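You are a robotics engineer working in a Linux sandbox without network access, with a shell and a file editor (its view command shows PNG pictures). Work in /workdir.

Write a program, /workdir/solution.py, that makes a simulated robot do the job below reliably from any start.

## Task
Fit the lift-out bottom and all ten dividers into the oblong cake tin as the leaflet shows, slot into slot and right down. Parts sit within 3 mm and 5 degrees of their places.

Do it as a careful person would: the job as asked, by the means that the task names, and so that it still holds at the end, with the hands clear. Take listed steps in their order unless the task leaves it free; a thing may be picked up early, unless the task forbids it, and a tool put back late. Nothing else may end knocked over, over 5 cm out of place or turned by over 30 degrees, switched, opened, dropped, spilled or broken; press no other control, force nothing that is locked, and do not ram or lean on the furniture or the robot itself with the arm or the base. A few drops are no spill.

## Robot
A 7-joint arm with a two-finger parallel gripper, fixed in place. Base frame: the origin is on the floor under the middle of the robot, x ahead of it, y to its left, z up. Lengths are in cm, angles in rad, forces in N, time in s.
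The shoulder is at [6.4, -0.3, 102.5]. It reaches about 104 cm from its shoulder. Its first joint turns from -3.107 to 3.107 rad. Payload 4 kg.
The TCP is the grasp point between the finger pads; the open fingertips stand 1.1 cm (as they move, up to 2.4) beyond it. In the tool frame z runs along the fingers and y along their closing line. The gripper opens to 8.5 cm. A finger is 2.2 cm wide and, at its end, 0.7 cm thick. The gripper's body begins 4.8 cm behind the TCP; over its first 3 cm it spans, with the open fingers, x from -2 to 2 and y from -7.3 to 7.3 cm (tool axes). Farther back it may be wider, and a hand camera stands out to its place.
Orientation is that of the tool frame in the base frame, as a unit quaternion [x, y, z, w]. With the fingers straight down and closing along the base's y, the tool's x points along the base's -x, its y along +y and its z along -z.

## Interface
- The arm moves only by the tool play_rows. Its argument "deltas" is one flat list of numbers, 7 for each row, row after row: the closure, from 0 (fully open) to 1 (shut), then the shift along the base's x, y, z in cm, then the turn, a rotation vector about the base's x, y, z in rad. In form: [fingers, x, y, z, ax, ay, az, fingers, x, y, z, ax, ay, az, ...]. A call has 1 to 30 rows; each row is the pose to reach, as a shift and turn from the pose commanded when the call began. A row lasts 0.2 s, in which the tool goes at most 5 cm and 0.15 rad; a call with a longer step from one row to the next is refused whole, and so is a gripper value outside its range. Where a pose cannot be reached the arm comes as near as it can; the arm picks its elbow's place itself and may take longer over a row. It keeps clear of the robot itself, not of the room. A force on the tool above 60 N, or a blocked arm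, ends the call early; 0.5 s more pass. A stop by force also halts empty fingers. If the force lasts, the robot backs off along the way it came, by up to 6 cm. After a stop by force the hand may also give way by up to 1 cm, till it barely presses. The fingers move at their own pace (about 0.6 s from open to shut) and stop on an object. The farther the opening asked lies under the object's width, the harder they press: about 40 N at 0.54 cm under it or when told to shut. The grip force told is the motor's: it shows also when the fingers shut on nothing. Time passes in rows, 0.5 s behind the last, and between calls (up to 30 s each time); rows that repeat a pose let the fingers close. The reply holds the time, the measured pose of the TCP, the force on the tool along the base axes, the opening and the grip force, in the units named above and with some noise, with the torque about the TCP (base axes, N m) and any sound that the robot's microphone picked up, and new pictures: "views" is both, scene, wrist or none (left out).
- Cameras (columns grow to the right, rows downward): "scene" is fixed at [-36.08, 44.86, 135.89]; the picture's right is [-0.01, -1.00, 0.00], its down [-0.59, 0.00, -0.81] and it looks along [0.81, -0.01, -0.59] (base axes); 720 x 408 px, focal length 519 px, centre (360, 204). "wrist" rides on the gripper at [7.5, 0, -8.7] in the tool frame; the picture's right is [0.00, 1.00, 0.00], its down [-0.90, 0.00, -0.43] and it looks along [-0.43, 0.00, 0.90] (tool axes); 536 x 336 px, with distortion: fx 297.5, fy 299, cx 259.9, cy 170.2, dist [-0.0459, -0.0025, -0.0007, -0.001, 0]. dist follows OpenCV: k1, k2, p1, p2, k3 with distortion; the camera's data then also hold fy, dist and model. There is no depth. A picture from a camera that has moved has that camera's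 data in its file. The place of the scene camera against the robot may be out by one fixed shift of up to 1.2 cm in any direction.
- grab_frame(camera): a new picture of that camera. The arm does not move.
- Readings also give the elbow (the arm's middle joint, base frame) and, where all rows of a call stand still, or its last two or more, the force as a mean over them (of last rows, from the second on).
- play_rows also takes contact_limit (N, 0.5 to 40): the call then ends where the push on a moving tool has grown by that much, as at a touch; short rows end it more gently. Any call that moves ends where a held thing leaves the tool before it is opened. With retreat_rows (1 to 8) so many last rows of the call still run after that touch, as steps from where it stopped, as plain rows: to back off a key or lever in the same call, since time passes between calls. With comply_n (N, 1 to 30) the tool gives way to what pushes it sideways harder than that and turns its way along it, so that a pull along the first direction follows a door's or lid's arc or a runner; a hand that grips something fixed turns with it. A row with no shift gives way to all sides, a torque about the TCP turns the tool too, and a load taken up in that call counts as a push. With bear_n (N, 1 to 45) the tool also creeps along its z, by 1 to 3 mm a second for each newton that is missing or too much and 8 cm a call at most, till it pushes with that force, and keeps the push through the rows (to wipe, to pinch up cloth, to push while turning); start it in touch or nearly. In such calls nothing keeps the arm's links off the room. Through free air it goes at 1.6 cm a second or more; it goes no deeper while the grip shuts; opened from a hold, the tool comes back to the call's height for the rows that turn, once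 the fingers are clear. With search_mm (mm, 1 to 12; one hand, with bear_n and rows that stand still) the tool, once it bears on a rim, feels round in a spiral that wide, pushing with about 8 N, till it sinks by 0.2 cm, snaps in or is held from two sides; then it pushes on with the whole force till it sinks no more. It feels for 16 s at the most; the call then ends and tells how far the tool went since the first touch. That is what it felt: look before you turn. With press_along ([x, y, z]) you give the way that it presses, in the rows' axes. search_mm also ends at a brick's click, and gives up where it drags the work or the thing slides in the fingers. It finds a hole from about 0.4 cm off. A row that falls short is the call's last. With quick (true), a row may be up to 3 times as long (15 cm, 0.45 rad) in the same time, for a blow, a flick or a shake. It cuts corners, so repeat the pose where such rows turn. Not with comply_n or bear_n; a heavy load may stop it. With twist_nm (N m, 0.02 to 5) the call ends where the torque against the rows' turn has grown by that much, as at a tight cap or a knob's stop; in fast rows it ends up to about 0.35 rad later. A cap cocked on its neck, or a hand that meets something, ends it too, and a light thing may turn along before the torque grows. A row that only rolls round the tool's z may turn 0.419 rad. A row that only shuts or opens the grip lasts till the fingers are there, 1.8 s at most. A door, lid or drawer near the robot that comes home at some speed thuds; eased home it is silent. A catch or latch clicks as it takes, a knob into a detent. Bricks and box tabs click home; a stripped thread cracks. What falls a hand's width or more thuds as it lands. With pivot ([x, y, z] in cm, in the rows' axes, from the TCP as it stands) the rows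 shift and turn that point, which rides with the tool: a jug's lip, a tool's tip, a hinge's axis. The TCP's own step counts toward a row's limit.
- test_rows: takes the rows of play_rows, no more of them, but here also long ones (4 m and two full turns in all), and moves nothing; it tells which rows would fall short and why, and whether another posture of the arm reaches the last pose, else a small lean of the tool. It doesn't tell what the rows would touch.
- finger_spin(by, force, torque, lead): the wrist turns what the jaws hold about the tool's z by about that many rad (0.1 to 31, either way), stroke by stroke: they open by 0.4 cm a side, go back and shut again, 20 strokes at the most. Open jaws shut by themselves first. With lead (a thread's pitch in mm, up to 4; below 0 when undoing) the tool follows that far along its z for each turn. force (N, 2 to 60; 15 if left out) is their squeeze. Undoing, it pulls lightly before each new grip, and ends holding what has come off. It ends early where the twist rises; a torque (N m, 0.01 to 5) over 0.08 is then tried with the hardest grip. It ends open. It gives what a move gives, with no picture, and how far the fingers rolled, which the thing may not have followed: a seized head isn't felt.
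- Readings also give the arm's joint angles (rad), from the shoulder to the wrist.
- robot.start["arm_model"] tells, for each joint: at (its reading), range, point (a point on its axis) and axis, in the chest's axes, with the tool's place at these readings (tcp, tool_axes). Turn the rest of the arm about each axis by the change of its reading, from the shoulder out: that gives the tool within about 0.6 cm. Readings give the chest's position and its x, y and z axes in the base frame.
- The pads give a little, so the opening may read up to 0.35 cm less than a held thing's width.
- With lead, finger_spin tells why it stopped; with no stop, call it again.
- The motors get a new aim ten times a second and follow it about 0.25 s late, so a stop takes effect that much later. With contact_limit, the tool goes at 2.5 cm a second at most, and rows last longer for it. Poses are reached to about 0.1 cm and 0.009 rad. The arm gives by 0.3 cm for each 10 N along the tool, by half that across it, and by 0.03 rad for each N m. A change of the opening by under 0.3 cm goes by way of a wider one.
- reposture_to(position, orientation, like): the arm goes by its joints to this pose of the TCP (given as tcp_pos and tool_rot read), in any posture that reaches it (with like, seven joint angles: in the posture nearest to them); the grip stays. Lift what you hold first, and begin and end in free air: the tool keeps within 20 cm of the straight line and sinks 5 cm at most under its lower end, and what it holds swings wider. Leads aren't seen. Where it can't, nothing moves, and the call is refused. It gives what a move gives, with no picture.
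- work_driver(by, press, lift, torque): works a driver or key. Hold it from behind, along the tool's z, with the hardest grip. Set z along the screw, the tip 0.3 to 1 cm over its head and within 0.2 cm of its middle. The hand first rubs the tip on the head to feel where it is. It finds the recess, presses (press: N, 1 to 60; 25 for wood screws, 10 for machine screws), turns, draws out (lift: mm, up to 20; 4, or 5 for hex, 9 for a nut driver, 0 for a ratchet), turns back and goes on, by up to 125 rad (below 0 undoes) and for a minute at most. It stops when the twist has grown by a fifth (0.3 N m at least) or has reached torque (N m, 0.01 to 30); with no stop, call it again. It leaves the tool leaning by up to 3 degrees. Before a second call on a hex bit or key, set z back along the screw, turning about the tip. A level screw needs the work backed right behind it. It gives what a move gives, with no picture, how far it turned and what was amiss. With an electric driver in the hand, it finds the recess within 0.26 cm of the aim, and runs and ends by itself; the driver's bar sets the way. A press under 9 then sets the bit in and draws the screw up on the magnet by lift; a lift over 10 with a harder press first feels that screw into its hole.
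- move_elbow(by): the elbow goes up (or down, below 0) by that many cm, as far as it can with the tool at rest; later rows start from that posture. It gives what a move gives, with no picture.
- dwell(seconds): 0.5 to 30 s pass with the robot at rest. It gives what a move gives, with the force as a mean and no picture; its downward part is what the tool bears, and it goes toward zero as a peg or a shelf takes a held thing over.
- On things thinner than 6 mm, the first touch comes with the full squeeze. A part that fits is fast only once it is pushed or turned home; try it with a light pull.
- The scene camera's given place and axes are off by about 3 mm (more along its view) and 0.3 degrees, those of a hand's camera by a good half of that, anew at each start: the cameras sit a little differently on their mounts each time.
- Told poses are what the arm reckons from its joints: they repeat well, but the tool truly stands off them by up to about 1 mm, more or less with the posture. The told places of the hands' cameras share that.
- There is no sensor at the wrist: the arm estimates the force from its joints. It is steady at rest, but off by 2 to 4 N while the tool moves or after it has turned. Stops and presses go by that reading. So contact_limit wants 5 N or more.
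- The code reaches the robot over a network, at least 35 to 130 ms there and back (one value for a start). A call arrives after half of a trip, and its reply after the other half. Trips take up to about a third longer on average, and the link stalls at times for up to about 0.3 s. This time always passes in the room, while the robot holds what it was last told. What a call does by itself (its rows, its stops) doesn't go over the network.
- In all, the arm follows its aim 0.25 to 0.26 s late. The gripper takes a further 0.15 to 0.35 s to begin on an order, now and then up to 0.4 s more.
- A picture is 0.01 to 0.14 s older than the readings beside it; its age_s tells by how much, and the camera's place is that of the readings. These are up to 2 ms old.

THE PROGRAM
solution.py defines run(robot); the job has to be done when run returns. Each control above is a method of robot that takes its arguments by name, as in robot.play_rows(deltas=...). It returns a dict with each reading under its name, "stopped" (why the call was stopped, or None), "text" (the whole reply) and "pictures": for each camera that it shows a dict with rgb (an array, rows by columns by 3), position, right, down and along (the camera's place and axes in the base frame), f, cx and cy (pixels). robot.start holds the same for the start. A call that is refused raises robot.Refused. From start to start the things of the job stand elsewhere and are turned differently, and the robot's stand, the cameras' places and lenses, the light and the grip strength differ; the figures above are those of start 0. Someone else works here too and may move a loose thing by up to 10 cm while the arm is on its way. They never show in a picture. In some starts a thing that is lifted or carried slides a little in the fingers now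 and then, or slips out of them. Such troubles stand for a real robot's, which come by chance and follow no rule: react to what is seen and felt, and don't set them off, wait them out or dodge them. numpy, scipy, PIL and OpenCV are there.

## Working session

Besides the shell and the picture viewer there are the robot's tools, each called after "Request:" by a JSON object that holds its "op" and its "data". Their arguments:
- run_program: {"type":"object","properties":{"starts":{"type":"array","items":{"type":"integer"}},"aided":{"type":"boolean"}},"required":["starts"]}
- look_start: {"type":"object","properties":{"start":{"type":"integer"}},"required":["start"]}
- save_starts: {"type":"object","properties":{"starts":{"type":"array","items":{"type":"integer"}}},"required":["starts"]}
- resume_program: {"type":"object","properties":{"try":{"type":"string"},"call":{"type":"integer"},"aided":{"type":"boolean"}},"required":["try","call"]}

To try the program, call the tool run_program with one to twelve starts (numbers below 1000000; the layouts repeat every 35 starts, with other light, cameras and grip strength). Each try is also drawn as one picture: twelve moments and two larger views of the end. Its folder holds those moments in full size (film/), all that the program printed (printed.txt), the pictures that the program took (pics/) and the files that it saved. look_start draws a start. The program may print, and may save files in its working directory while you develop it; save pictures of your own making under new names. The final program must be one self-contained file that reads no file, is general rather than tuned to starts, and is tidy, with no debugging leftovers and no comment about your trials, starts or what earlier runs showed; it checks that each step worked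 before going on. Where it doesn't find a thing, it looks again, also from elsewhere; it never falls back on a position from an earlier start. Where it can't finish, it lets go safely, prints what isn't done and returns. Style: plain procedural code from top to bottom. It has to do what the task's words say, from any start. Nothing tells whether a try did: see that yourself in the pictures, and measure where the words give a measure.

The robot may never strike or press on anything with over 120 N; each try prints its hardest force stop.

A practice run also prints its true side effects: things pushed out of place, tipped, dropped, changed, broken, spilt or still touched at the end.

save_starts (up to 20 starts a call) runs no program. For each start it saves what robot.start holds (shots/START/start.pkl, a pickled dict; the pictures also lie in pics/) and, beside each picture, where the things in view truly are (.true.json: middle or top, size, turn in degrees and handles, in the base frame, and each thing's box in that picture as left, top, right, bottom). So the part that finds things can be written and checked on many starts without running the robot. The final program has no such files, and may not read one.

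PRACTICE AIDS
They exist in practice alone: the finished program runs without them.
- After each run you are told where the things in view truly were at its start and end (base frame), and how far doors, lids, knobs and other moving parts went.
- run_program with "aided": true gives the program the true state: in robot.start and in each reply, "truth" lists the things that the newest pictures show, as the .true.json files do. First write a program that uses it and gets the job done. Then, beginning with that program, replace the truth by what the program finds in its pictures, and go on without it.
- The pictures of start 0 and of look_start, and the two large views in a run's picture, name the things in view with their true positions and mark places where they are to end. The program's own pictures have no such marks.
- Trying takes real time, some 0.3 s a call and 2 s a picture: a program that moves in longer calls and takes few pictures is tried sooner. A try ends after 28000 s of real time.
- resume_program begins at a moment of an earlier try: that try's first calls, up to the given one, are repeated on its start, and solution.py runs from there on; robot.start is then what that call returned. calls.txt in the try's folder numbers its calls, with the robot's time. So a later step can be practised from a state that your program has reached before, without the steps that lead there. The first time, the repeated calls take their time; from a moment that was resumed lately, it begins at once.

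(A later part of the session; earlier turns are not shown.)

```bash
cd /workdir; sed -n 1,420p core.py
```

```text
"""Fit the lift-out bottom and the ten dividers into the oblong cake tin.

Lengths are in cm, angles in rad, poses are 4 x 4 matrices with z up. The tin's
pose is the middle of its rim, with x towards the rack of short dividers and y
away from the robot. The bottom's pose lies between the tops of its end walls.
A sheet (a divider or an end wall) has its pose at the middle of its top edge,
with x towards the hand camera; a divider that lies flat has it at its middle,
with y towards its foot. A hold is the tool's pose in a part's axes.
"""
import contextlib
import itertools
from types import SimpleNamespace

import cv2
import numpy as np
from numpy.linalg import inv, norm
from scipy.optimize import least_squares
from scipy.spatial.transform import Rotation

QUARTER = np.pi / 2

# The robot.
SHOULDER = np.array([6.0, 0.0, 102.5])
WRIST_TO_TCP = 30.95
WRIST_REACH = 73.2
FINGERTIP = 2.4                   # beyond the TCP, with the fingers shut
OPEN, WIDE, AJAR, NARROW, SHUT = 0.0, 0.3, 0.6, 0.8, 1.0
TOUCH = 8.0                       # N

# The kit.
THICKNESS = 0.2
DIVIDER_HEIGHT = 4.0
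TIN_DEPTH = 4.1
WALL_HEIGHT = 5.8
WALL_X = 13.85
WALL_SLOTS = 3.9 * np.arange(1, -2, -1)
LONG_SLOTS = 3.5 * np.arange(-3, 4)
DIVIDER_UNDER_WALL = 1.6
TIN_ON_BOARD = (-3.0, 8.3, 4.4)
CLEARING = (-3.0, -10.0)          # the middle of the board's free part, in front of the tin

# The fitting.
CARRY = 7.5                       # a divider is carried this high over its seat
SEATED = 0.25                     # a part that stands higher is not right down
NUDGES = (0, 0, 0.15, -0.15, 0.3, -0.3)     # a divider's aim after so many misses


class Unfinished(Exception):
    """The job cannot go on."""


class Slipped(Exception):
    """The fingers are empty although they should hold a part."""


# ---------------------------------------------------------------- poses

def shift(x=0.0, y=0.0, z=0.0):
    pose = np.eye(4)
    pose[:3, 3] = x, y, z
    return pose


def turn(x=0.0, y=0.0, z=0.0):
    pose = np.eye(4)
    pose[:3, :3] = Rotation.from_rotvec([x, y, z]).as_matrix()
    return pose


def place(pose, points):
    return points @ pose[:3, :3].T + pose[:3, 3]


def between(start, goal):
    """The shift and the rotation vector that lead from one pose to another."""
    rotation = Rotation.from_matrix(goal[:3, :3] @ start[:3, :3].T)
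    return np.r_[goal[:3, 3] - start[:3, 3], rotation.as_rotvec()]


def advance(pose, step):
    moved = turn(*step[3:]) @ pose
    moved[:3, 3] = pose[:3, 3] + step[:3]
    return moved


def offset(pose, other):
    """Where the other pose lies, in the axes of the first."""
    return between(np.eye(4), inv(pose) @ other)


def raised(pose, height):
    return shift(z=height) @ pose


# ---------------------------------------------------------------- models

def edge_marks(start, end, count):
    """Marks (a point, the way to the dark side) on a level edge that is bright on its left."""
    start, end = np.array(start, float), np.array(end, float)
    dark = np.cross(end - start, [0, 0, 1]) / norm(end - start)
    return [(start + (end - start) * (k + 0.5) / count, dark) for k in range(count)]


def patch_marks(x0, x1, y0, y1, z, counts):
    """Marks on the four sides (-y, +x, +y, -x) of a bright rectangle."""
    corners = [(x0, y0, z), (x1, y0, z), (x1, y1, z), (x0, y1, z), (x0, y0, z)]
    return [mark for k in range(4) for mark in edge_marks(corners[k], corners[k + 1], counts[k])]


def lands(half_length, slots):
    """The stretches of a top edge between the mouths of its slots."""
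    mouths = [slot + side for slot in sorted(slots) for side in (-0.35, 0.35)]
    return np.reshape([-half_length, *mouths, half_length], (-1, 2))


def cut_marks(slots, start, end, count):
    """Marks on the sides of the dark slots of a divider that lies flat."""
    return np.array([mark for x in slots
                     for mark in patch_marks(x + 0.15, x - 0.15, start, end, 0, (0, count) * 2)])


RIM_MARKS = np.array(patch_marks(-14.5, 14.5, -8.35, 8.35, 0, (24, 14, 24, 14)))
WALL_MARKS = np.array([mark for a, b in lands(7.55, WALL_SLOTS)
                       for mark in patch_marks(WALL_X - 0.1, WALL_X + 0.1, a, b, 0, (1, 4, 1, 0))
                       + patch_marks(-WALL_X - 0.1, -WALL_X + 0.1, a, b, 0, (1, 0, 1, 4))])
PLATE_MARKS = np.array(patch_marks(-13, 13, -7.8, 7.8, 0.2 - WALL_HEIGHT, (16, 0, 16, 0)))
BOTTOM_MARKS = np.concatenate([WALL_MARKS, PLATE_MARKS])
PINCH_MARKS = np.array(edge_marks((13, 7.8, 0.2 - WALL_HEIGHT), (4, 7.8, 0.2 - WALL_HEIGHT), 12))
END_RIM_MARKS = RIM_MARKS[RIM_MARKS[:, 1, 0] < -0.5]
END_WALL_MARKS = WALL_MARKS[WALL_MARKS[:, 0, 0] < 0]
MOUTH_MARKS = np.array(patch_marks(7.35, 7.9, -0.1, 0.1, 0, (3, 0, 3, 0))
                       + patch_marks(7.35, 6.65, -0.05, 0.05, 0, (0, 2, 0, 4)))

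# Racks are poses on the board, seats poses on the bottom. A divider is lowered
# through stages of (height over its seat, shift away from its low end, pitch).
# A fallen one is laid on the bed: on the rack's bars, with its foot just before a slot.
LONG = SimpleNamespace(
    name="long divider",
    marks=np.array([mark for a, b in lands(13.75, LONG_SLOTS)
                    for mark in patch_marks(a, b, -0.1, 0.1, 0, (3, 1, 3, 1))]),
    outline=np.array(patch_marks(-13.9, 13.9, -2, 2, 0, (8, 3, 8, 3))),
    cuts=cut_marks(LONG_SLOTS, -1.6, -0.1, 2),
    racks=[shift(x, 0, 4) @ turn(z=QUARTER) for x in (-21.4, -25.6, -29.8)],
    bed=shift(-26.9, -3.7, 1.6) @ turn(z=QUARTER),
    seats=[shift(0, y, -DIVIDER_UNDER_WALL) @ turn(z=2 * QUARTER) for y in WALL_SLOTS],
    stages=((CARRY - 1, 0.08, 0.045), (3.9, 0.08, 0.045), (1.35, 0.08, 0.045),
            (1.35, -0.05, 0.023), (1.15, -0.05, 0), (-0.15, 0, 0)))
SHORT = SimpleNamespace(
    name="short divider",
    marks=np.array(patch_marks(-7.72, 7.72, -0.1, 0.1, 0, (12, 1, 12, 1))),
    outline=np.array(patch_marks(-7.8, 7.8, -2, 2, 0, (8, 3, 8, 3))),
    cuts=cut_marks(WALL_SLOTS, 0.1, 1.6, 4),
    racks=[shift(23.5, y, 4) for y in 4.5 * np.arange(-3, 4)],
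    bed=shift(23.5, -2.9, 1.6),
    seats=[shift(x, 0, -DIVIDER_UNDER_WALL) @ turn(z=QUARTER) for x in LONG_SLOTS],
    stages=((CARRY - 1, 0, 0), (-0.15, 0, 0)))


def board_pattern(x, y):
    """How green the board looks from above: table and rack bars below 0, bare metal 0."""
    def box(mid_x, mid_y, half_x, half_y):
        return (abs(x - mid_x) < half_x) & (abs(y - mid_y) < half_y)

    pattern = np.where(box(0, 0, 32, 18), 1.0, -0.7)
    pattern[box(-3, 8.3, 14.3, 8.2) | box(-3, -10, 14, 7.8)] = 0
    pattern[box(-25.6, 9, 5.5, 1) | box(-25.6, -9, 5.5, 1)] = -0.3
    pattern[box(17.5, 0, 1, 15) | box(29.5, 0, 1, 15)] = -0.3
    used = box(0, 0, 35, 21)
    pattern = (pattern - pattern[used].mean()) * used
    return (pattern / np.sum(pattern ** 2)).astype(np.float32)


# ---------------------------------------------------------------- seeing

def camera_pose(picture):
    camera = shift(*picture["position"])
    camera[:3, :3] = np.transpose([picture["right"], picture["down"], picture["along"]])
    return camera


def sample(picture, image, points):
    """The image's values at points given in the camera's axes; NaN where it does not see them."""
    x, y = points[..., 0] / points[..., 2], points[..., 1] / points[..., 2]
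    k1, k2, p1, p2, k3 = picture.get("dist", np.zeros(5))
    r2 = x * x + y * y
    scale = 1 + r2 * (k1 + r2 * (k2 + r2 * k3))
    col = picture["f"] * (x * scale + 2 * p1 * x * y + p2 * (r2 + 2 * x * x)) + picture["cx"] - 0.5
    row = (picture.get("fy", picture["f"]) * (y * scale + 2 * p2 * x * y + p1 * (r2 + 2 * y * y))
           + picture["cy"] - 0.5)
    col[(points[..., 2] <= 0) | (r2 > 2)] = -9
    return cv2.remap(image, col.astype(np.float32), row.astype(np.float32), cv2.INTER_LINEAR,
                     borderValue=np.nan)


def match_board(picture):
    """The board's rough pose from its colours in one picture, and how well they match."""
    red, green, blue = cv2.split(cv2.GaussianBlur(picture["rgb"].astype(np.float32), (0, 0), 1.5))
    greenness = (green - red) / (red + green + blue + 30)
    greenness = np.clip((greenness - np.median(greenness)) / 0.08, -1, 1)
    x, y = np.meshgrid(*[np.arange(-42, 42.1, 1.5)] * 2)
    patterns = {yaw: board_pattern(x * np.cos(yaw) + y * np.sin(yaw),
                                   y * np.cos(yaw) - x * np.sin(yaw))
                for yaw in np.radians(np.arange(-180, 180, 3))}
    x, y = np.meshgrid(*[np.arange(-120, 120.1, 1.5)] * 2)
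    best, board = -1.0, None
    for z in np.arange(58.0, 98.0, 3.0):
        points = place(inv(camera_pose(picture)), np.dstack([x, y, np.full_like(x, z)]))
        plan = np.nan_to_num(sample(picture, greenness, points))
        for yaw, pattern in patterns.items():
            faces_robot = y * np.cos(yaw) - x * np.sin(yaw) > 0
            score = cv2.filter2D(plan, -1, pattern, borderType=cv2.BORDER_CONSTANT) * faces_robot
            at = np.unravel_index(score.argmax(), score.shape)
            if score[at] > best:
                # The pattern is seen at about the height of the things on the board.
                best, board = score[at], shift(x[at], y[at], z - 3) @ turn(z=yaw)
    return board, best


def hand_view(picture, tool):
    """A hand camera picture's blue channel, in which metal is bright, less the open fingers."""
    blue = cv2.GaussianBlur(picture["rgb"][..., 2].astype(np.float32), (0, 0), 0.6)
    finger = np.array([(100, 245), (100, 212), (135, 212), (280, 320), (280, 340), (120, 340)])
    for side in (-1, 1):
        cv2.fillPoly(blue, [(finger * [side, 1] + [picture["cx"], 0]).astype(np.int32)], np.nan)
    return SimpleNamespace(picture=picture, blue=blue, tool=tool,
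                           camera=inv(tool) @ camera_pose(picture))


def into_camera(view, mount):
    """Takes the base frame into the camera's axes; mount is the camera's error on the hand."""
    return inv(view.tool @ mount @ view.camera)


def search(view, mount, pose, marks, spans, step):
    """The pose within spans (x, y, z, yaw) at which most marks lie on an edge, and their share."""
    steps = step * np.array([1, 1, 2, 1 / np.abs(marks[:, 0]).max()])
    *axes, yaws = [size * np.arange(-int(span / size), int(span / size) + 1)
                   for span, size in zip(spans, steps)]
    slides = np.array(list(itertools.product(*axes)))
    seen = into_camera(view, mount) @ pose
    best, found = -2.0, pose
    for yaw in yaws:
        sides = [place(turn(z=yaw), marks[:, 0] + side * marks[:, 1]) for side in (-step, step)]
        light, dark = [sample(view.picture, view.blue, place(seen, slides[:, None] + points))
                       for points in sides]
        score = np.nan_to_num(np.clip(5 * (light - dark) / (light + dark + 20), -1, 1)).mean(axis=1)
        if score.max() > best:
            best, found = score.max(), pose @ shift(*slides[score.argmax()]) @ turn(z=yaw)
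    return found, best


def sight_edges(view, mount, pose, marks, reach):
    """For marks with an edge within reach: its distance and the plane through it and the camera."""
    seen = into_camera(view, mount) @ pose
    across = np.arange(-reach - 0.08, reach + 0.09, 0.02)
    crossings = marks[:, :1] + marks[:, 1:] * across[:, None]
    level = sample(view.picture, view.blue, place(seen, crossings))
    visible = np.isfinite(level).all(axis=1)
    marks, level = marks[visible], level[visible]
    fall = level[:, :-8] - level[:, 8:]
    near_peak = abs(np.arange(fall.shape[1]) - fall.argmax(axis=1)[:, None]) < 6
    weight = np.clip(fall - 0.7 * fall.max(axis=1, keepdims=True), 0, None) * near_peak + 1e-9
    distance = weight @ across[4:-4] / weight.sum(axis=1)
    planes = np.cross(place(seen, marks[:, 0] + marks[:, 1] * distance[:, None]),
                      np.cross(marks[:, 1], [0, 0, 1]) @ seen[:3, :3].T)
    planes /= norm(planes, axis=1, keepdims=True)
    clear = fall.max(axis=1) > 0.1 * (level.mean(axis=1) + 10)
    return SimpleNamespace(points=marks[clear, 0], planes=planes[clear], distance=distance[clear],
                           visible=visible.sum())


def refine(views, mount, pose, marks, reach, play, mount_play=(0,) * 6):
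    """Fit a pose, and the mount if given play, to the edges; also the share of marks that agree."""
    play = np.r_[play, mount_play]
    free = play > 0

    def unpack(values):
        change = np.zeros(12)
        change[free] = values * play[free]
        return (pose @ advance(np.eye(4), change[:6]), mount @ advance(np.eye(4), change[6:]))

    def misses(values, sights):
        part, camera = unpack(values)
        gaps = [np.sum(place(into_camera(view, camera) @ part, sight.points) * sight.planes, axis=1)
                for view, sight in zip(views, sights)]
        return np.concatenate([0.3 * values, np.concatenate(gaps) / 0.04])

    values = np.zeros(free.sum())
    for near in np.linspace(reach, 0.2, 4):
        part, camera = unpack(values)
        sights = [sight_edges(view, camera, part, marks, near) for view in views]
        values = least_squares(misses, values, args=(sights,), loss="cauchy").x
    agree = sum(np.sum(abs(sight.distance) < 0.1) for sight in sights)
    visible = max(sum(sight.visible for sight in sights), len(marks) / 2)
    return *unpack(values), agree / visible


# How freely a fit may shift a pose along, and turn it about, its x, y and z.
UNTURNED = (1, 1, 0, 0, 0, 0)
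LEVEL = (1, 1, 0, 0, 0, 0.05)
ANY_HEIGHT = (1, 1, 1, 0, 0, 0.05)
ANY_POSE = (1, 1, 1, 0.02, 0.02, 0.05)


def locate(job, view, guess, marks, spans, step, play):
    """A thing's pose near the guess, or None if the view does not show it there."""
    pose, score = search(view, job.mount, guess, marks, spans, step)
    pose, _, agree = refine([view], job.mount, pose, marks, 0.15 + step, play)
    return pose if score > 0.45 and agree > 0.6 else None


# ---------------------------------------------------------------- moving

def spread(opening):
    """The closure that opens the fingers so wide."""
    return 1 - opening / 8.5


def note_reading(job, reading):
    job.reading = reading
    job.tool = shift(*reading["tcp_pos"])
    job.tool[:3, :3] = Rotation.from_quat(reading["tool_rot"]).as_matrix()


def move(job, goal, fingers, stride=4.0, rests=1, **options):
    """One straight move. The arm's aim is tracked from the readings."""
    step = between(job.aim, goal)
    count = int(max(norm(step[:3]) / stride, norm(step[3:]) / 0.14)) + 1
    count = min(count, 30 - rests)
    rows = np.outer(np.minimum(np.arange(1, count + rests + 1) / count, 1), step)
    rows = np.c_[np.full(len(rows), fingers), rows]
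    note_reading(job, job.robot.play_rows(deltas=rows.ravel().tolist(), **options))
    if job.reading["stopped"]:
        job.aim = job.tool
    elif "contact_limit" in options:
        job.aim = goal
    else:
        job.aim = advance(goal, 0.6 * between(goal, job.tool))
    if job.hold is not None and fingers == SHUT and job.reading["opening"] < 0.08:
        print("A part has slipped out of the fingers.")
        job.hold = None
        raise Slipped


def travel(job, goal, fingers, **options):
    """A move through free air, checked for having arrived."""
    for _ in range(2):
        move(job, goal, fingers, **options)
        if norm(between(job.tool, goal)[:3]) < 1.0:
            return
    raise Unfinished(f"the arm did not get where it should ({job.reading['stopped']})")


def trim(job, goal, fingers):
    """Take out what friction in the joints leaves of an error."""
    for _ in range(3):
        error = offset(goal, job.tool)
        if norm(error[:2]) < 0.06 and abs(error[5]) < 0.0045:
            return
        move(job, goal, fingers)


def feel(job, goal, fingers, stride=0.4):
    """Go slowly, until something is touched; returns how far above the goal the tool ended."""
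    move(job, goal, fingers, stride=stride, contact_limit=TOUCH)
    return job.tool[2, 3] - goal[2, 3]


def stretch(tool):
    return norm(tool[:3, 3] - WRIST_TO_TCP * tool[:3, 2] - SHOULDER)


def bearing(tool):
    return np.arctan2(*(tool[:3, 3] - SHOULDER)[[1, 0]])


def twist(tool):
    """How far the hand camera is turned away from the arm's outward direction."""
    return (np.arctan2(tool[1, 0], tool[0, 0]) - bearing(tool) + np.pi) % (2 * np.pi) - np.pi


def lean_into_reach(pivot, hold, axis, spare=0.0):
    """The tool's pose pivot @ hold, leaned about the axis through the pivot as little as needed."""
    for angle in np.arange(0, 0.6, 0.002):
        tool = min((advance(pivot, np.r_[0, 0, 0, axis * side]) @ hold for side in (angle, -angle)),
                   key=stretch)
        if stretch(tool) < WRIST_REACH - spare:
            return tool
    raise Unfinished("a part is out of reach")


def point_at(spot, standoff, spare):
    """The tool pointing down at a spot, with the camera on the side of the spot's x axis."""
    axis = np.cross(spot[:3, 3] - SHOULDER, [0, 0, 1])
    return lean_into_reach(spot, shift(z=standoff) @ turn(x=np.pi), axis / norm(axis), spare)


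def look_at(job, spot, standoff):
    travel(job, point_at(spot, standoff, 1.5), OPEN, rests=3, views="wrist")
    return hand_view(job.reading["pictures"]["wrist"], job.tool)


def press_on(job, spot, above, below):
    """Press the shut fingertips down at a spot; returns how far above it they met something."""
    start = point_at(raised(spot, above), FINGERTIP, 0.4)
    travel(job, start, SHUT, rests=3)
    height = feel(job, raised(start, -above - below), SHUT, stride=0.35) - below
    lowest_corner = 1.1 * abs(start[2, 0]) + 0.35 * abs(start[2, 1])
    travel(job, raised(start, 2), SHUT, stride=2.0)
    return height - lowest_corner


def pinch(along, depth, tilt):
    """The tool's pose on a sheet, with the fingertips' middle at a depth under its top edge."""
    return shift(along, 0, -depth) @ turn(x=np.pi) @ turn(y=tilt) @ shift(z=-FINGERTIP)


def on_sheet(sheet, hold, pivot_depth=3.3):
    """The tool's pose that holds a sheet there, rolled with it a little if the reach is short."""
    return lean_into_reach(sheet @ shift(z=-pivot_depth), shift(z=pivot_depth) @ hold, sheet[:3, 0])
```

```bash
cd /workdir; sed -n 420,881p core.py
```

```text
    return lean_into_reach(sheet @ shift(z=-pivot_depth), shift(z=pivot_depth) @ hold, sheet[:3, 0])


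def grip(job, goal, hold, width):
    """Shut the fingers on something about so wide and note the hold, or withdraw without it."""
    ajar = spread(job.reading["opening"])
    move(job, goal, SHUT, rests=5)
    if 0.4 * width < job.reading["opening"] < width + 0.2:
        job.hold = hold
        return True
    move(job, goal, ajar, rests=4)
    travel(job, raised(goal, 6), ajar, stride=1.0)
    return False


def take(job, sheet, hold):
    """Pinch a standing sheet, with the hold as it comes out; False if nothing was caught."""
    goal = on_sheet(sheet, hold)
    above = on_sheet(raised(sheet, 6), hold)
    travel(job, above, NARROW)
    if feel(job, goal, NARROW, stride=0.5) > 0.3:
        travel(job, above, NARROW, stride=1.0)
        return False
    trim(job, goal, NARROW)
    error = offset(goal, job.tool)
    return grip(job, goal, hold @ shift(error[0], 0, error[2]) @ turn(y=error[4]), THICKNESS)


def let_go(job):
    """Loosen the fingers and draw them up off the sheet."""
    depth = FINGERTIP - job.hold[2, 3]
    loose = spread(job.reading["opening"] + 1.0)
    move(job, job.aim, loose, rests=4)
    job.hold = None
    travel(job, raised(job.aim, depth + 1.5), loose, stride=1.5)


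def put_back(job, sheet):
    """Stand the held part where it was taken from, feeling to both sides for a rack's slot."""
    travel(job, on_sheet(raised(sheet, 9), job.hold), SHUT, stride=1.2)
    for aside in NUDGES[1:]:
        spot = sheet @ shift(y=aside)
        above = on_sheet(raised(spot, 4), job.hold)
        travel(job, above, SHUT, stride=1.2)
        trim(job, above, SHUT)
        if feel(job, on_sheet(spot, job.hold), SHUT) < 0.9:
            break
    let_go(job)


# ---------------------------------------------------------------- the tin

def approach(job, goal):
    """Go to a pose by the joints, into a posture that leaves the wrist room to turn both ways."""
    try:
        note_reading(job, job.robot.reposture_to(
            position=goal[:3, 3].tolist(),
            orientation=Rotation.from_matrix(goal[:3, :3]).as_quat().tolist(),
            like=[bearing(goal), 0.5, 0.0, 1.0, 0.0, 1.5, twist(goal)]))
        job.aim = job.tool
    except job.robot.Refused:
        travel(job, goal, OPEN)


def find_tin(job):
    """Find the board in the scene picture, then the tin in the hand camera's."""
    picture = job.robot.start["pictures"]["scene"]
    for swing, standoff in ((0.5, 32), (-1.0, 38), (0.5, 27), (0.0, 35)):
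        board, score = match_board(picture)
        if score > 0.22:
            tin = board @ shift(*TIN_ON_BOARD)
            spot = tin @ shift(y=6) @ turn(z=QUARTER)
            approach(job, point_at(spot, standoff, 1.5))
            view = look_at(job, spot, standoff)
            tin, _ = search(view, job.mount, tin, RIM_MARKS, (6, 6, 5, 0.09), 0.4)
            view = look_at(job, tin @ shift(y=2) @ turn(z=QUARTER), 22)
            tin = locate(job, view, tin, RIM_MARKS, (1.5, 1.5, 2, 0.04), 0.25, ANY_HEIGHT)
            if tin is not None:
                return tin
        travel(job, shift(*SHOULDER) @ turn(z=swing) @ shift(*-SHOULDER) @ job.aim, OPEN)
        picture = job.robot.grab_frame(camera="scene")["pictures"]["scene"]
    raise Unfinished("the tin was not found")


def survey_tin(job):
    """Feel the tin's floor and view its rim from three sides: its pose and the camera's error."""
    for _ in range(3):
        tin = find_tin(job)
        error = press_on(job, tin @ shift(z=-TIN_DEPTH) @ turn(z=QUARTER), 7.0, 2.0)
        if abs(error) > 1.5:
            continue
        tin = raised(tin, error)
        views = [look_at(job, tin @ turn(z=side * QUARTER), 19) for side in (0, 1, 2)]
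        mount = np.eye(4)
        for _ in range(2):
            tin, mount, agree = refine(views, mount, tin, RIM_MARKS, 0.4, LEVEL,
                                       (0.1, 0.1, 0.2, 0.001, 0.001, 0))
        if agree > 0.6:
            job.tin, job.mount = tin, mount
            job.board = tin @ inv(shift(*TIN_ON_BOARD))
            return
    raise Unfinished("the tin could not be measured")


def bottom_in_tin(job):
    """Measure the bottom anew; True if it lies flat on the tin's floor."""
    for standoff in (15, 19):
        view = look_at(job, job.tin @ shift(y=0.8) @ turn(z=QUARTER), standoff)
        seat = raised(job.tin, WALL_HEIGHT - TIN_DEPTH)
        bottom = locate(job, view, seat, WALL_MARKS, (0.5, 0.5, 0, 0.02), 0.1, LEVEL)
        if bottom is not None:
            free, *_ = refine([view], job.mount, bottom, WALL_MARKS, 0.4, ANY_POSE)
            if abs(offset(seat, free)[2]) < 0.5:
                job.bottom = bottom
                return True
    return False


# ---------------------------------------------------------------- the bottom

def find_bottom(job, clearing):
    """The bottom's pose on the board, from far and then from close by; None if it is not seen."""
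    for ahead, standoff in ((8, 30), (0, 30), (4, 36)):
        view = look_at(job, clearing @ shift(y=ahead) @ turn(z=QUARTER), standoff)
        bottom, _ = search(view, job.mount, clearing, BOTTOM_MARKS, (12, 11, 0, 0.6), 0.4)
        view = look_at(job, bottom @ turn(z=QUARTER), 14)
        bottom = locate(job, view, bottom, BOTTOM_MARKS, (1, 1, 0, 0.05), 0.12, LEVEL)
        if bottom is not None:
            return bottom
    return None


def end_wall(bottom):
    return bottom @ shift(WALL_X) @ turn(z=QUARTER)


def draw_clear(job, bottom, clearing):
    """Draw the bottom by the top of its wall away from the rack and the tin."""
    if take(job, end_wall(bottom), pinch(0, 1.4, 0)):
        feel(job, end_wall(clearing) @ job.hold, SHUT)
        let_go(job)


def lies_as_seen(job, bottom):
    """True if the pinched bottom has not been moved along its wall since it was measured."""
    view = hand_view(job.robot.grab_frame(camera="wrist")["pictures"]["wrist"], job.tool)
    return search(view, job.mount, bottom, PINCH_MARKS, (0, 0.3, 0, 0), 0.1)[1] > 0.5


def entry_pose(job, height, back, far, near, roll, pitch):
    """The tool's pose with the bottom over the tin.

    The foot of the held wall is at height over the rim and drawn back along the tin;
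    the bottom's far and near end lie aside by so much.
    """
    foot = job.tin @ shift(WALL_X + back, near, height)
    slant = turn(z=(near - far) / (2 * WALL_X)) @ turn(y=-pitch) @ turn(x=roll)
    return foot @ slant @ shift(z=WALL_HEIGHT) @ turn(z=QUARTER) @ job.hold


def lower_bottom(job):
    """Put the bottom in corner by corner, each against the tin before the next; True if it went."""
    start = entry_pose(job, 5.0, 0.6, 0.5, 0.3, 0.085, 0.07)
    travel(job, start, SHUT, stride=1.2)
    trim(job, start, SHUT)
    for stage in ((2.2, 0.6, 0.5, 0.3, 0.085, 0.07),        # a far corner dips in
                  (2.1, 0.6, -0.3, 0.3, 0.085, 0.07),       # and goes to the side wall,
                  (1.2, 0.6, -0.3, 0.3, 0.06, 0.07),        # the far end follows
                  (1.1, -0.3, -0.2, 0.3, 0.06, 0.06),       # and goes to the end wall,
                  (0.0, -0.3, -0.2, 0.3, 0.06, 0.03),       # a near corner dips in
                  (0.0, -0.3, -0.2, -0.3, 0.06, 0.03),      # and goes to the side wall,
                  (-0.7, -0.2, -0.15, -0.2, 0.0, 0.03),     # the last corner follows.
                  (-1.3, 0.0, 0.0, 0.0, 0.0, 0.03)):
        if feel(job, entry_pose(job, *stage), SHUT, stride=0.3) > 0.7:
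            travel(job, entry_pose(job, 8.0, 0.3, 0, 0, 0, 0), SHUT, stride=0.7)
            return False
    return True


def carry_bottom(job, bottom):
    """Take the bottom by its end wall and set it into the tin, or back if it does not go in."""
    wall = end_wall(bottom)
    if not take(job, wall, pinch(0, 4.2, 0.06)):
        return
    if lies_as_seen(job, bottom):
        travel(job, raised(wall, 9) @ job.hold, SHUT, stride=1.0)
        if not lower_bottom(job):
            put_back(job, wall)
            return
    let_go(job)


def fit_bottom(job):
    clearing = job.board @ shift(*CLEARING, WALL_HEIGHT)
    for _ in range(7):
        bottom = find_bottom(job, clearing)
        if bottom is None:
            raise Unfinished("the bottom was not found")
        x, y, *_, yaw = offset(clearing, bottom)
        try:
            if x + 8 * abs(yaw) > 2.5 or y + 14 * abs(yaw) > 1.0:
                draw_clear(job, bottom, clearing)
                continue
            carry_bottom(job, bottom)
        except Slipped:
            travel(job, raised(job.aim, 5), NARROW)
        if bottom_in_tin(job):
            return
    raise Unfinished("the bottom did not go into the tin")


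# ---------------------------------------------------------------- a fallen divider

def find_fallen(job, kind):
    """The pose of a divider that lies on its rack or the board, taken at the height of the bars."""
    spots = kind.racks[::2] + [shift(*CLEARING, 4) @ turn(z=yaw) for yaw in (QUARTER, 0)]
    for spot in spots:
        guess = job.board @ spot @ shift(z=-3.1)
        view = look_at(job, guess @ shift(5), 22)
        rough, score = search(view, job.mount, guess, kind.outline, (6, 7, 0.8, 0.8), 0.4)
        if score < 0.6:
            continue
        view = look_at(job, rough @ shift(5), 18)
        fits = [search(view, job.mount, rough @ turn(z=yaw), np.r_[kind.outline, kind.cuts],
                       (1.6, 0.6, 0.8, 0.05), 0.12) for yaw in (0, np.pi)]
        flat, score = max(fits, key=lambda fit: fit[1])
        if score > 0.5:
            return raised(flat, offset(flat, job.board @ kind.bed)[2])
    raise Unfinished(f"no {kind.name} was found on the board")


def lay_on_bed(job, flat, bed):
    """Take a flat divider by its edges, on the side clear of the tin, and lay it on the bed."""
    hold = min((turn(z=yaw) @ pinch(0, 1.6, 0) for yaw in (0, np.pi)),
               key=lambda hold: max(abs(twist(flat @ hold)), abs(twist(bed @ hold))))
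    hold = shift(-2.7 * np.cos(offset(bed, flat)[5])) @ hold
    swing = twist(bed @ hold) - twist(flat @ hold)
    halfway = on_sheet(raised(flat, 9) @ turn(z=swing / 2), hold)
    travel(job, halfway, WIDE)
    travel(job, on_sheet(raised(flat, 5), hold), WIDE)
    feel(job, on_sheet(raised(flat, -3), hold), WIDE)
    taken = grip(job, raised(job.aim, 0.3), hold, DIVIDER_HEIGHT)
    travel(job, on_sheet(raised(flat, 8), hold), SHUT, stride=1.0)
    travel(job, halfway, SHUT, stride=1.5)
    if taken:
        travel(job, on_sheet(raised(bed, 7), hold), SHUT, stride=1.5)
        feel(job, on_sheet(bed, hold), SHUT)
        let_go(job)


def scoop(job, bed):
    """Slip a slanted finger under the divider on the bed, tip it up on its foot and pinch it."""
    def tool(ahead, height):
        return bed @ shift(0, ahead, height) @ turn(x=0.82) @ pinch(0, 0, 0)

    travel(job, tool(-1.25, 7), AJAR)
    for stage in ((-1.25, 0.42), (0.2, 0.42), (1.45, 1.85)):
        if feel(job, tool(*stage), AJAR, stride=0.3) > 0.4:
            travel(job, tool(-1.25, 7), AJAR, stride=1.0)
            return False
    return grip(job, job.aim, pinch(0, 1.2, 0), THICKNESS)


def take_fallen(job, kind):
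    """Get a divider that has fallen flat into the fingers, by its top edge."""
    bed = job.board @ kind.bed
    for _ in range(6):
        flat = find_fallen(job, kind)
        x, y, *_, yaw = offset(bed, flat)
        if max(abs(x) / 2, abs(y), 8 * abs(yaw)) > 0.5:
            lay_on_bed(job, flat, bed)
        elif scoop(job, bed):
            return
    raise Unfinished(f"a fallen {kind.name} could not be picked up")


# ---------------------------------------------------------------- the dividers

def find_divider(job, kind, number):
    """A standing divider's pose and its rack slot, sought from the numbered slot on; or Nones."""
    for rack in kind.racks[number:] + kind.racks[:number]:
        slot = job.board @ rack
        for aside in (2.0, -2.0):
            view = look_at(job, slot @ shift(y=aside), 14)
            rough, _ = search(view, job.mount, slot, kind.marks, (0, 1.2, 0, 0.03), 0.1)
            sheet = locate(job, view, rough, kind.marks, (3.0, 0.2, 0, 0.01), 0.1, LEVEL)
            if sheet is not None:
                return sheet, slot
    return None, None


def choose_hold(kind, sheet, seat):
    """A long divider is held at its middle, a short one beside it, where the fingers fit a cell."""
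    if kind is LONG:
        return pinch(0, 2.0, 0)
    for tilt in np.arange(0.1, 0.53, 0.01):
        depth = 2.0 - 1.35 * tilt
        hold = pinch(1.95 + (depth + 1.1 * np.sin(tilt)) * np.tan(tilt) / 2, depth, tilt)
        if max(stretch(raised(sheet, 2) @ hold), stretch(raised(seat, 7) @ hold)) < WRIST_REACH:
            break
    return hold


def ready_divider(job, kind, number):
    """The pose of a divider in the rack. One that lies, or stands on the bars, gets a slot first."""
    for attempt in range(4):
        sheet, slot = find_divider(job, kind, number)
        if sheet is not None and (attempt > 0 or abs(offset(slot, sheet)[1]) < 0.35):
            return sheet
        print(f"A {kind.name} is out of its rack slot and is put into one.")
        with contextlib.suppress(Slipped):
            if sheet is None:
                take_fallen(job, kind)
                number, slot = 1, job.board @ kind.racks[1]
            elif not take(job, sheet, choose_hold(kind, sheet, sheet)):
                continue
            travel(job, raised(job.aim, 5), SHUT, stride=1.0)
            put_back(job, slot)
    raise Unfinished(f"a {kind.name} could not be stood in its rack")


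def sight_long(job, slots):
    """Look past a held long divider at the end wall; the hold, tin and bottom as seen together."""
    travel(job, on_sheet(job.bottom @ slots @ shift(8.3, 0, CARRY), job.hold, 1.0), SHUT, rests=3,
           views="wrist")
    view = hand_view(job.reading["pictures"]["wrist"], job.tool)
    held = job.tool @ inv(job.hold)
    sheet = locate(job, view, held, MOUTH_MARKS, (0.6, 0.25, 0, 0), 0.05, UNTURNED)
    tin = locate(job, view, job.tin, END_RIM_MARKS, (0.35, 0, 0, 0), 0.06, UNTURNED)
    if sheet is not None and tin is not None:
        middle = job.bottom @ shift(offset(job.bottom, tin)[0])
        bottom = locate(job, view, middle, END_WALL_MARKS, (0.3, 0.4, 0, 0), 0.06, UNTURNED)
        if bottom is not None:
            return inv(sheet) @ job.tool, tin, bottom
    return job.hold, job.tin, job.bottom


def lower_divider(job, kind, seat, low):
    """Lower a held divider, the end at low (1 or -1) first; returns the height left."""
    corner = shift(low * WALL_X, 0, -2)

    def tool(height, back, pitch):
        slanted = corner @ turn(y=low * pitch) @ inv(corner)
        return on_sheet(seat @ shift(-low * back, 0, height) @ slanted, job.hold, 1.0)

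    start = tool(*kind.stages[0])
    travel(job, start, SHUT)
    trim(job, start, SHUT)
    for stage in kind.stages[1:]:
        left = feel(job, tool(*stage), SHUT, stride=0.3)
        if left > 0.95:
            break
    return stage[0] + left


def level_divider(job, seat):
    """Lift a held divider out and stand it on the bare board, which levels it in the fingers."""
    spot = job.board @ shift(*CLEARING, 4) @ turn(z=offset(job.board, seat)[5])
    travel(job, on_sheet(raised(seat, CARRY + 1), job.hold, 1.0), SHUT, stride=1.0)
    travel(job, raised(spot, CARRY + 1.5) @ job.hold, SHUT)
    travel(job, raised(spot, 3.5) @ job.hold, SHUT, stride=2.0)
    move(job, raised(spot, -1.5) @ job.hold, SHUT, stride=0.3, contact_limit=12)
    job.hold = raised(job.hold, job.tool[2, 3] - (spot @ job.hold)[2, 3])
    travel(job, raised(spot, CARRY + 1.5) @ job.hold, SHUT, stride=1.5)


def insert_divider(job, kind, slots):
    """Work a held divider down into its slots; False if it does not go in.

    The height at which it is stopped tells whether it missed lengthwise or sideways.
    """
    misses = [0, 0]
    while max(misses) < len(NUDGES):
        tin, bottom = job.tin, job.bottom
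        if kind is LONG:
            job.hold, tin, bottom = sight_long(job, slots)
        room = offset(bottom @ slots, tin)[0]
        seat = bottom @ slots @ shift(room / 2 if kind is SHORT else 0)
        seat = seat @ shift(NUDGES[misses[0]], NUDGES[misses[1]])
        left = lower_divider(job, kind, seat, np.sign(room))
        if left < 0.8:
            return True
        print(f"A {kind.name} stopped {left:.1f} cm over its seat and is lifted out again.")
        sideways = (left > 2.8) == (kind is LONG)
        misses[int(sideways)] += 1
        level_divider(job, seat)
    return False


def carry_divider(job, kind, sheet, home, slots):
    """Take a divider to its slots, or home if it does not go in; True if it was left at them."""
    if not take(job, sheet, choose_hold(kind, sheet, job.bottom @ slots)):
        return False
    try:
        travel(job, on_sheet(raised(sheet, 2), job.hold), SHUT, stride=1.0)
        travel(job, on_sheet(raised(sheet, 8), job.hold), SHUT, stride=1.5)
        if not insert_divider(job, kind, slots):
            put_back(job, home)
            return False
        let_go(job)
        return True
    except Slipped:
        move(job, raised(job.aim, 3), NARROW)
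        return norm(offset(job.bottom @ slots, job.tool)[:2]) < 5


def height_in_seat(job, seat):
    """Press a divider home with the fingertips; returns how far above its seat its top edge is."""
    spot = job.bottom @ turn(z=QUARTER)
    spot[:3, 3] = (seat @ shift(1.75, 0.22))[:3, 3]
    return press_on(job, spot, 4.5, 1.0)


def fit_divider(job, kind, number):
    """Bring a divider from the rack into the numbered seat, and make sure that it is right down."""
    slots = kind.seats[number]
    sheet = None
    for _ in range(7):
        if sheet is None:
            sheet = home = ready_divider(job, kind, number)
        arrived = carry_divider(job, kind, sheet, home, slots)
        sheet = None
        if arrived:
            height = height_in_seat(job, job.bottom @ slots)
            if not bottom_in_tin(job):
                raise Unfinished("the bottom is no longer seen in the tin")
            if height > SEATED:
                print(f"A {kind.name} stands {height:.1f} cm too high and is taken again.")
                sheet = raised(job.bottom @ slots, height)
            elif height > -0.45:
                return
    raise Unfinished(f"a {kind.name} did not go down into its slots")


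# ---------------------------------------------------------------- the job

def give_up(job, reason, parts):
    """Say what is not done, and lower a held part until it stands on something."""
    left = ", ".join(f"{parts.count(name)} x {name}" for name in dict.fromkeys(parts))
    print(f"Not finished: {reason}. Still to be fitted: {left}.")
    if job.hold is not None:
        with contextlib.suppress(Unfinished, Slipped, job.robot.Refused):
            feel(job, raised(job.aim, -14), SHUT, stride=0.5)
            let_go(job)


def run(robot):
    job = SimpleNamespace(robot=robot, mount=np.eye(4), hold=None)
    note_reading(job, robot.start)
    job.aim = job.tool
    parts = ["bottom"] + [kind.name for kind in (LONG, SHORT) for _ in kind.seats]
    try:
        survey_tin(job)
        fit_bottom(job)
        parts.remove("bottom")
        for kind in (LONG, SHORT):
            for number in range(len(kind.seats)):
                fit_divider(job, kind, number)
                parts.remove(kind.name)
        print("The bottom and all ten dividers are in the tin.")
    except (Unfinished, robot.Refused) as reason:
        give_up(job, reason, parts)
```

```bash
cd /workdir; cat dev/harness.py; cat dev/e6.py; cat dev/e7.py; cat dev/exp_head.py; cat dev/ed.py; cat dev/sh.sh
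```

```text
# ======== dev harness ========
import time as _time, pickle as _pickle, builtins as _b
np.set_printoptions(suppress=True,precision=2,linewidth=220,floatmode='fixed')
_LOG=open('log.txt','w'); _J={}
_B=turn(z=-np.pi/4)[:3,:3]
def _log(*a): _b.print(*a,file=_LOG,flush=True)
def _bf(p): return (np.array(p)-_J['o'])@_B
def _truth(cam='scene'):
    if not _J['aided']: return []
    return _J['robot'].grab_frame(camera=cam).get('truth',[])
def _near(key,want,things):
    c=[(_bf(t['centre'])-want,t) for t in things if key in t['name'] and 'board' not in t['name']]
    if not c: return None
    d,t=min(c,key=lambda x:norm(x[0])); return d,round((t['yaw']+45+45)%90-45,1),t['tilt']
class _Rob:
    def __init__(s,r): s.r=r; s.n=0; s.start=r.start; s.Refused=r.Refused
    def __getattr__(s,k):
        f=getattr(s.r,k)
        def g(**kw):
            s.n+=1; return f(**kw)
        return g
def _wrap(name,after=None,before=None):
    f=globals()[name]
    def g(*a,**k):
        if before: before(*a,**k)
        r=f(*a,**k)
        if after: after(r,*a,**k)
        return r
    globals()[name]=g
_move=move
def move(job,goal,fingers,**k):
    _J['job']=job
    try: _move(job,goal,fingers,**k)
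    except Slipped:
        _log('SLIP call',job.robot.n,'t',job.reading['t'],'since grip %.1f'%(job.reading['t']-_J.get('tg',0)),'tcp',_bf(job.tool[:3,3]),job.reading['stopped'])
        if _J['aided']:
            job.robot.dwell(seconds=1.5)
            _log('   AFTER',[(t['name'][:2],_bf(t['centre']),t['yaw'],t['tilt']) for t in _truth() if ('divider' in t['name'] or 'bottom' in t['name']) and 'board' not in t['name'] and (t['tilt']>0 or t['centre'][2] not in(76.2,76.7,77.4))])
        raise
    e=between(goal,job.tool); r=job.reading
    _log('    .',job.robot.n,r['t'],_bf(job.tool[:3,3]),'e',e[:3]@_B,np.round(e[3:]@_B*1000).astype(int),'F',np.round(np.array(r['wrist_force'])@_B).astype(int),'op',r['opening'],(r['stopped'] or '')[:50])
_search=search
def search(*a):
    r=_search(*a); _J['score']=r[1]; return r
_refine=refine
def refine(*a):
    r=_refine(*a); _J['agree']=r[2]; return r
def _pp(p): return None if p is None else np.r_[_bf(p[:3,3]),(np.degrees(np.arctan2(p[1,0],p[0,0]))+90)%90-45]
_wrap('locate',lambda r,job,view,guess,marks,*a:_log('  locate',len(marks),_pp(r),'score %.2f agree %.2f'%(_J['score'],_J['agree'])))
_wrap('match_board',lambda r,p:_log('  board',_pp(r[0]),'%.2f'%r[1]))
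_wrap('survey_tin',lambda r,job:_log('TIN',_pp(job.tin),'agree %.2f'%_J['agree'],'mount',between(np.eye(4),job.mount)*[1,1,1,100,100,100]))
_wrap('press_on',lambda r,job,*a:_log('  press %.2f'%r,'call',job.robot.n))
def _tk(r,job,sheet,hold):
    _J['tg']=job.reading['t']; _log('  take',_pp(sheet),offset(hold,job.hold)[[0,2,4]] if r else None,'call',job.robot.n,'ff',job.reading['finger_force'])
_wrap('take',_tk)
_wrap('lower_divider',lambda r,job,*a:_log('  lowered %.2f'%r,'call',job.robot.n),lambda job,kind,seat,low:_J.update(seat=seat,hold=job.hold,first=True,kind=kind))
_wrap('level_divider',lambda r,job,seat:_log('  LEVELLED dz %.2f'%(job.hold[2,3]-_J['hold'][2,3]),'call',job.robot.n))
def _sl(r,job,slots):
    _J['bot']=r[2]; _log('  sight tin',offset(job.tin,r[1])[:2],'bottom',offset(job.bottom,r[2])[:2],'hold',-(r[0]@inv(job.hold))[:2,3],'b',offset(r[1],r[2])[0].round(2))
_wrap('sight_long',_sl)
_wrap('lower_bottom',lambda r,job,*a:_log('  bottom lowered',r,'call',job.robot.n))
_wrap('lies_as_seen',lambda r,job,*a:_log('  as seen',r,'%.2f'%_J['score']))
_wrap('draw_clear',lambda r,job,*a:_log('  DRAWN call',job.robot.n))
_wrap('put_back',lambda r,job,*a:_log('  PUTBACK call',job.robot.n))
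def _tr(r,job,goal,fingers):
    if job.hold is not None and _J.pop('first',None) and _J['aided'] and (PROBE==2 or PROBE and _J['kind'] is LONG):
        th=_truth(); b=[t for t in th if 'bottom' in t['name']]; c=[t for t in th if 'cake tin' in t['name']]
        if b and c:
            mid=job.tool@inv(_J['hold'])@shift(z=-2)
            want=_bf(b[0]['centre'])+(inv(_J['bot'] if _J['kind'] is LONG else job.bottom)@mid)[:3,3]+[0,0,2.9]
            _log('  HELD',_near('divider',want,th),'b true',(_bf(b[0]['centre'])-_bf(c[0]['centre']))[:2],b[0]['yaw'])
_wrap('trim',_tr)
PROBE=0
_run=run
def run(robot):
    rob=_Rob(robot); _J['robot']=rob; _J['aided']='truth' in robot.start; _J['o']=np.zeros(3)
    if _J['aided']:
        s=[t for t in robot.start['truth'] if t['name']=='short divider']
        l=[t for t in robot.start['truth'] if t['name']=='long divider']
        if s and l:
            U0=round(((np.array(s[0]['centre'])@_B)[0]-25.5)/5)*5+2; V0=round(((np.array(l[0]['centre'])@_B)[1]-61.5)/5)*5+61.5
            _J['o']=_B@[U0,V0,0]; _log('STAND',U0,V0)
    t0=_time.process_time()
    _run(rob)
    th=_truth()+_truth('wrist')
    _log('END cpu %.0f'%(_time.process_time()-t0),sorted({(t['name'][:2],t['centre'][2],t['tilt']) for t in th if ('divider' in t['name'] or 'bottom' in t['name']) and 'board' not in t['name']}))

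# ---- forced drops
def _loose(kind):
    th=_truth()+_truth('wrist'); out={}
    for t in th:
        if t['name']==kind.name:
            c=_bf(t['centre'])
            if not(-17<c[0]<11 and 0<c[1]<16.5) and (t['tilt']>1 or abs(t['centre'][2]-76.2)>.15): out[tuple(np.round(c,1))]=(c,round((t['yaw']+45+45)%90-45),t['tilt'])
    return list(out.values())
def _drop(job,kind,sheet,over,rng):
    if not take(job,sheet,choose_hold(kind,sheet,sheet)): return
    side=rng.choice([-1,1]); h=rng.uniform(2,7)
    try:
        travel(job,on_sheet(raised(sheet,8),job.hold),SHUT,stride=1.5)
        spot=raised(over,h)@shift(0,side*rng.uniform(.45,.8))@turn(x=-side*0.03,y=rng.normal(0,.03))
        travel(job,raised(on_sheet(spot,job.hold),8-h),SHUT); travel(job,on_sheet(spot,job.hold),SHUT,rests=3)
        job.hold=None; move(job,job.aim,NARROW,rests=5); move(job,raised(job.aim,5),NARROW)
    except Slipped: move(job,raised(job.aim,3),NARROW)
    _log('DROP',kind.name[:2],_bf(over[:3,3])[:2].round(1),'side',side,'h %.1f'%h,'->',_loose(kind),'call',job.robot.n)
_fd=fit_divider
def fit_divider(job,kind,number):
    rng=_J.setdefault('rng',np.random.default_rng(int(abs(job.tin[0,3]*1e4))))
    n=len(kind.seats)
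    if number==0: _J['which']=rng.integers(n-1)
    if number==_J['which'] and (number>0 or kind is LONG):
        s=ready_divider(job,kind,number); _drop(job,kind,s,s,rng)
    if number==n-1:
        for trial in range(TRIALS[kind is SHORT]):
            s=ready_divider(job,kind,number if trial==0 else 1); _log(' READY call',job.robot.n)
            over=job.board@kind.racks[rng.integers(0,2) if kind is LONG else rng.integers(1,6)]
            if trial==1 and rng.random()<.6: over=job.board@shift(*CLEARING,2.7)@kind.seats[0]; over[:3,3]=(job.board@shift(*CLEARING,2.7))[:3,3]
            _drop(job,kind,s,over,rng)
    return _fd(job,kind,number)
TRIALS=(2,3)
_se2=search
def search(view,mount,pose,marks,spans,step):
    r=_se2(view,mount,pose,marks,spans,step)
    if spans[2]==0.8:
        _J.setdefault('sc',[]).append(round(float(r[1]),2))
        if step==0.4 or len(_J['sc'])%2: _pickle.dump((view.picture,view.tool,mount,pose,_J['o']),open('flat_%d.pkl'%_J['robot'].n,'wb'))
    return r
_wrap('find_fallen',lambda r,job,kind:_log('   FALLEN',_bf(r[:3,3])[:2],'%.0f'%np.degrees(offset(job.board@kind.bed,r)[5]),_J.pop('sc'),'true',_loose(kind),'call',job.robot.n))
_wrap('grip',lambda r,job,goal,hold,width:(width>1 or not r) and _log('   GRIP',width,r,'op',job.reading['opening'],'z %.2f'%(goal[2,3]-74.2)))
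_wrap('take_fallen',None,lambda job,kind:_log(' LIES',_loose(kind),'call',job.robot.n))
_wrap('scoop',lambda r,job,*a:_log('   SCOOP',r))
_wrap('give_up',lambda r,job,*a:_log('   GIVEUP',_J.get('sc'),'call',job.robot.n))

def run(robot):
    job=mk(robot,7,66.5)
    job.board=shift(*_O)@shift(z=74.2)@turn(z=-np.pi/4)
    bed=job.board@shift(-26.9,-3.7,1.6)@turn(z=QUARTER)
    def tr():
        for cam in ('scene','wrist'):
            th=[t for t in robot.grab_frame(camera=cam).get('truth',[]) if 'long divider' in t['name'] and bf(t['centre'])[0]<-15]
            if th: return th[0]
    def flat_true():
        t=tr(); c=np.array(t['centre']); return shift(c[0],c[1],75.8)@turn(z=np.radians((t['yaw']+45)%180-45))
    def s():
        t=tr(); return '(%.1f %.1f %d F%.0f)'%(bf(t['centre'])[0],t['centre'][2]-74.2,90-t['tilt'],norm(job.reading['wrist_force']))+('STOP' if job.reading['stopped'] else '')
    for lean,dz,push in [(0.82,0.1,1.0),(0.82,0,1.0),(0.82,.3,1.0),(0.82,.1,1.4),(0.82,0.1,.6),(0.95,0.1,.6),(0.95,.3,1.0),(0.95,.1,1.0),(0.72,.1,1.0)]:
        for _ in range(3):
            try: lay_on_bed(job,flat_true(),bed); break
            except Slipped: move(job,raised(job.aim,3),WIDE); print('  slipped',s())
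        print('  laid',s(),job.reading['opening'])
        if bf(tr()['centre'])[0]<-30: return
        flat=flat_true()@shift(0,0,dz)
        c,n=np.cos(lean),np.sin(lean)
        h=-1.6+0.15+0.7*n+1.7*n; a=-2+(1.4-0.15-0.7*n)*n/c+1.7*c
        fin=(2.3-2.8*n,-0.2+2.8*c)
        tool=lambda ahead,height: flat@shift(0,ahead,height)@turn(x=lean)@pinch(0,0,0)
        travel(job,tool(a-1.2,6),AJAR); out=[]
        for st in ((a-1.2,h),(a+0.25,h),((a+.25+fin[0]+push)/2,(h+fin[1])/2),(fin[0]+push,fin[1])):
            feel(job,tool(*st),AJAR,stride=0.3); out.append(s())
        move(job,job.aim,SHUT,rests=5)
        print(lean,dz,push,'h %.2f a %.2f'%(h,a),*out[1:],s(),'op',job.reading['opening'],'first',out[0][-8:],'depth %.2f'%(2.4-(inv(job.tool)@np.r_[tr()['centre'],1])[2]+2))
        if job.reading['opening']>.1: move(job,raised(job.aim,0.5),SHUT); move(job,tool(fin[0]-3,fin[1]),SHUT,stride=0.5)
        move(job,job.aim,AJAR,rests=4); move(job,tool(a-4.2,h+0.8),AJAR,stride=0.4); travel(job,tool(a-4.2,7),AJAR)
        travel(job,on_sheet(raised(bed,9),pinch(0,1.6,0)),AJAR); print('  left',s(),tr()['yaw'],tr()['tilt'])

# ======== experiment head ========
np.set_printoptions(suppress=True,precision=2,linewidth=220,floatmode='fixed')
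_B=turn(z=-np.pi/4)[:3,:3]; _O=np.zeros(3)
def bf(p): return (np.array(p)-_O)@_B
def mk(robot,U0,V0):
    global _O
    _O=_B@[U0,V0,0]
    job=SimpleNamespace(robot=robot,mount=np.eye(4),hold=None); note_reading(job,robot.start); job.aim=job.tool
    return job
def dv(pose,u=0,v=0,z=0): return shift(*(_B@[u,v,z]))@pose
def state(job,tag=''):
    th=job.robot.grab_frame(camera='scene').get('truth',[])
    me=bf(job.tool[:3,3]); out=[]
    for key in('long divider','lift-out','cake tin'):
        c=[t for t in th if key in t['name']]
        if c:
            t=min(c,key=lambda t:norm((bf(t['centre'])-me)[:2])); out.append(f"{key[:4]} {bf(t['centre'])} y{(t['yaw']+90)%90-45:.0f} t{t['tilt']}")
    print(tag,'tcp',me,'F',np.round(np.array(job.reading['wrist_force'])@_B).astype(int),'|',' | '.join(out),'STOP' if job.reading['stopped'] else '')
class Ed:
    def __init__(s,f='/workdir/core.py'): s.f=f; s.s=open(f).read()
    def rep(s,a,b,cnt=1):
        assert s.s.count(a)==cnt,(a,s.s.count(a)); s.s=s.s.replace(a,b)
    def cut(s,a,b,new):
        i=s.s.index(a); j=s.s.index(b,i) if b else len(s.s); s.s=s.s[:i]+new+s.s[j:]
    def save(s): open(s.f,'w').write(s.s)
#!/bin/bash
# sh.sh RUN [pattern]  short log
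for d in /workdir/runs/$1_start*; do echo "== $(basename $d) $(head -1 $d/log.txt) $(cat $d/printed.txt | tail -2)"; grep -E "${2:-HELD|lowered|LEVEL|SLIP|AFTER|END|None|sight}" $d/log.txt | sed 's/array//g; s/np.float64//g' | cut -c1-170; done
```

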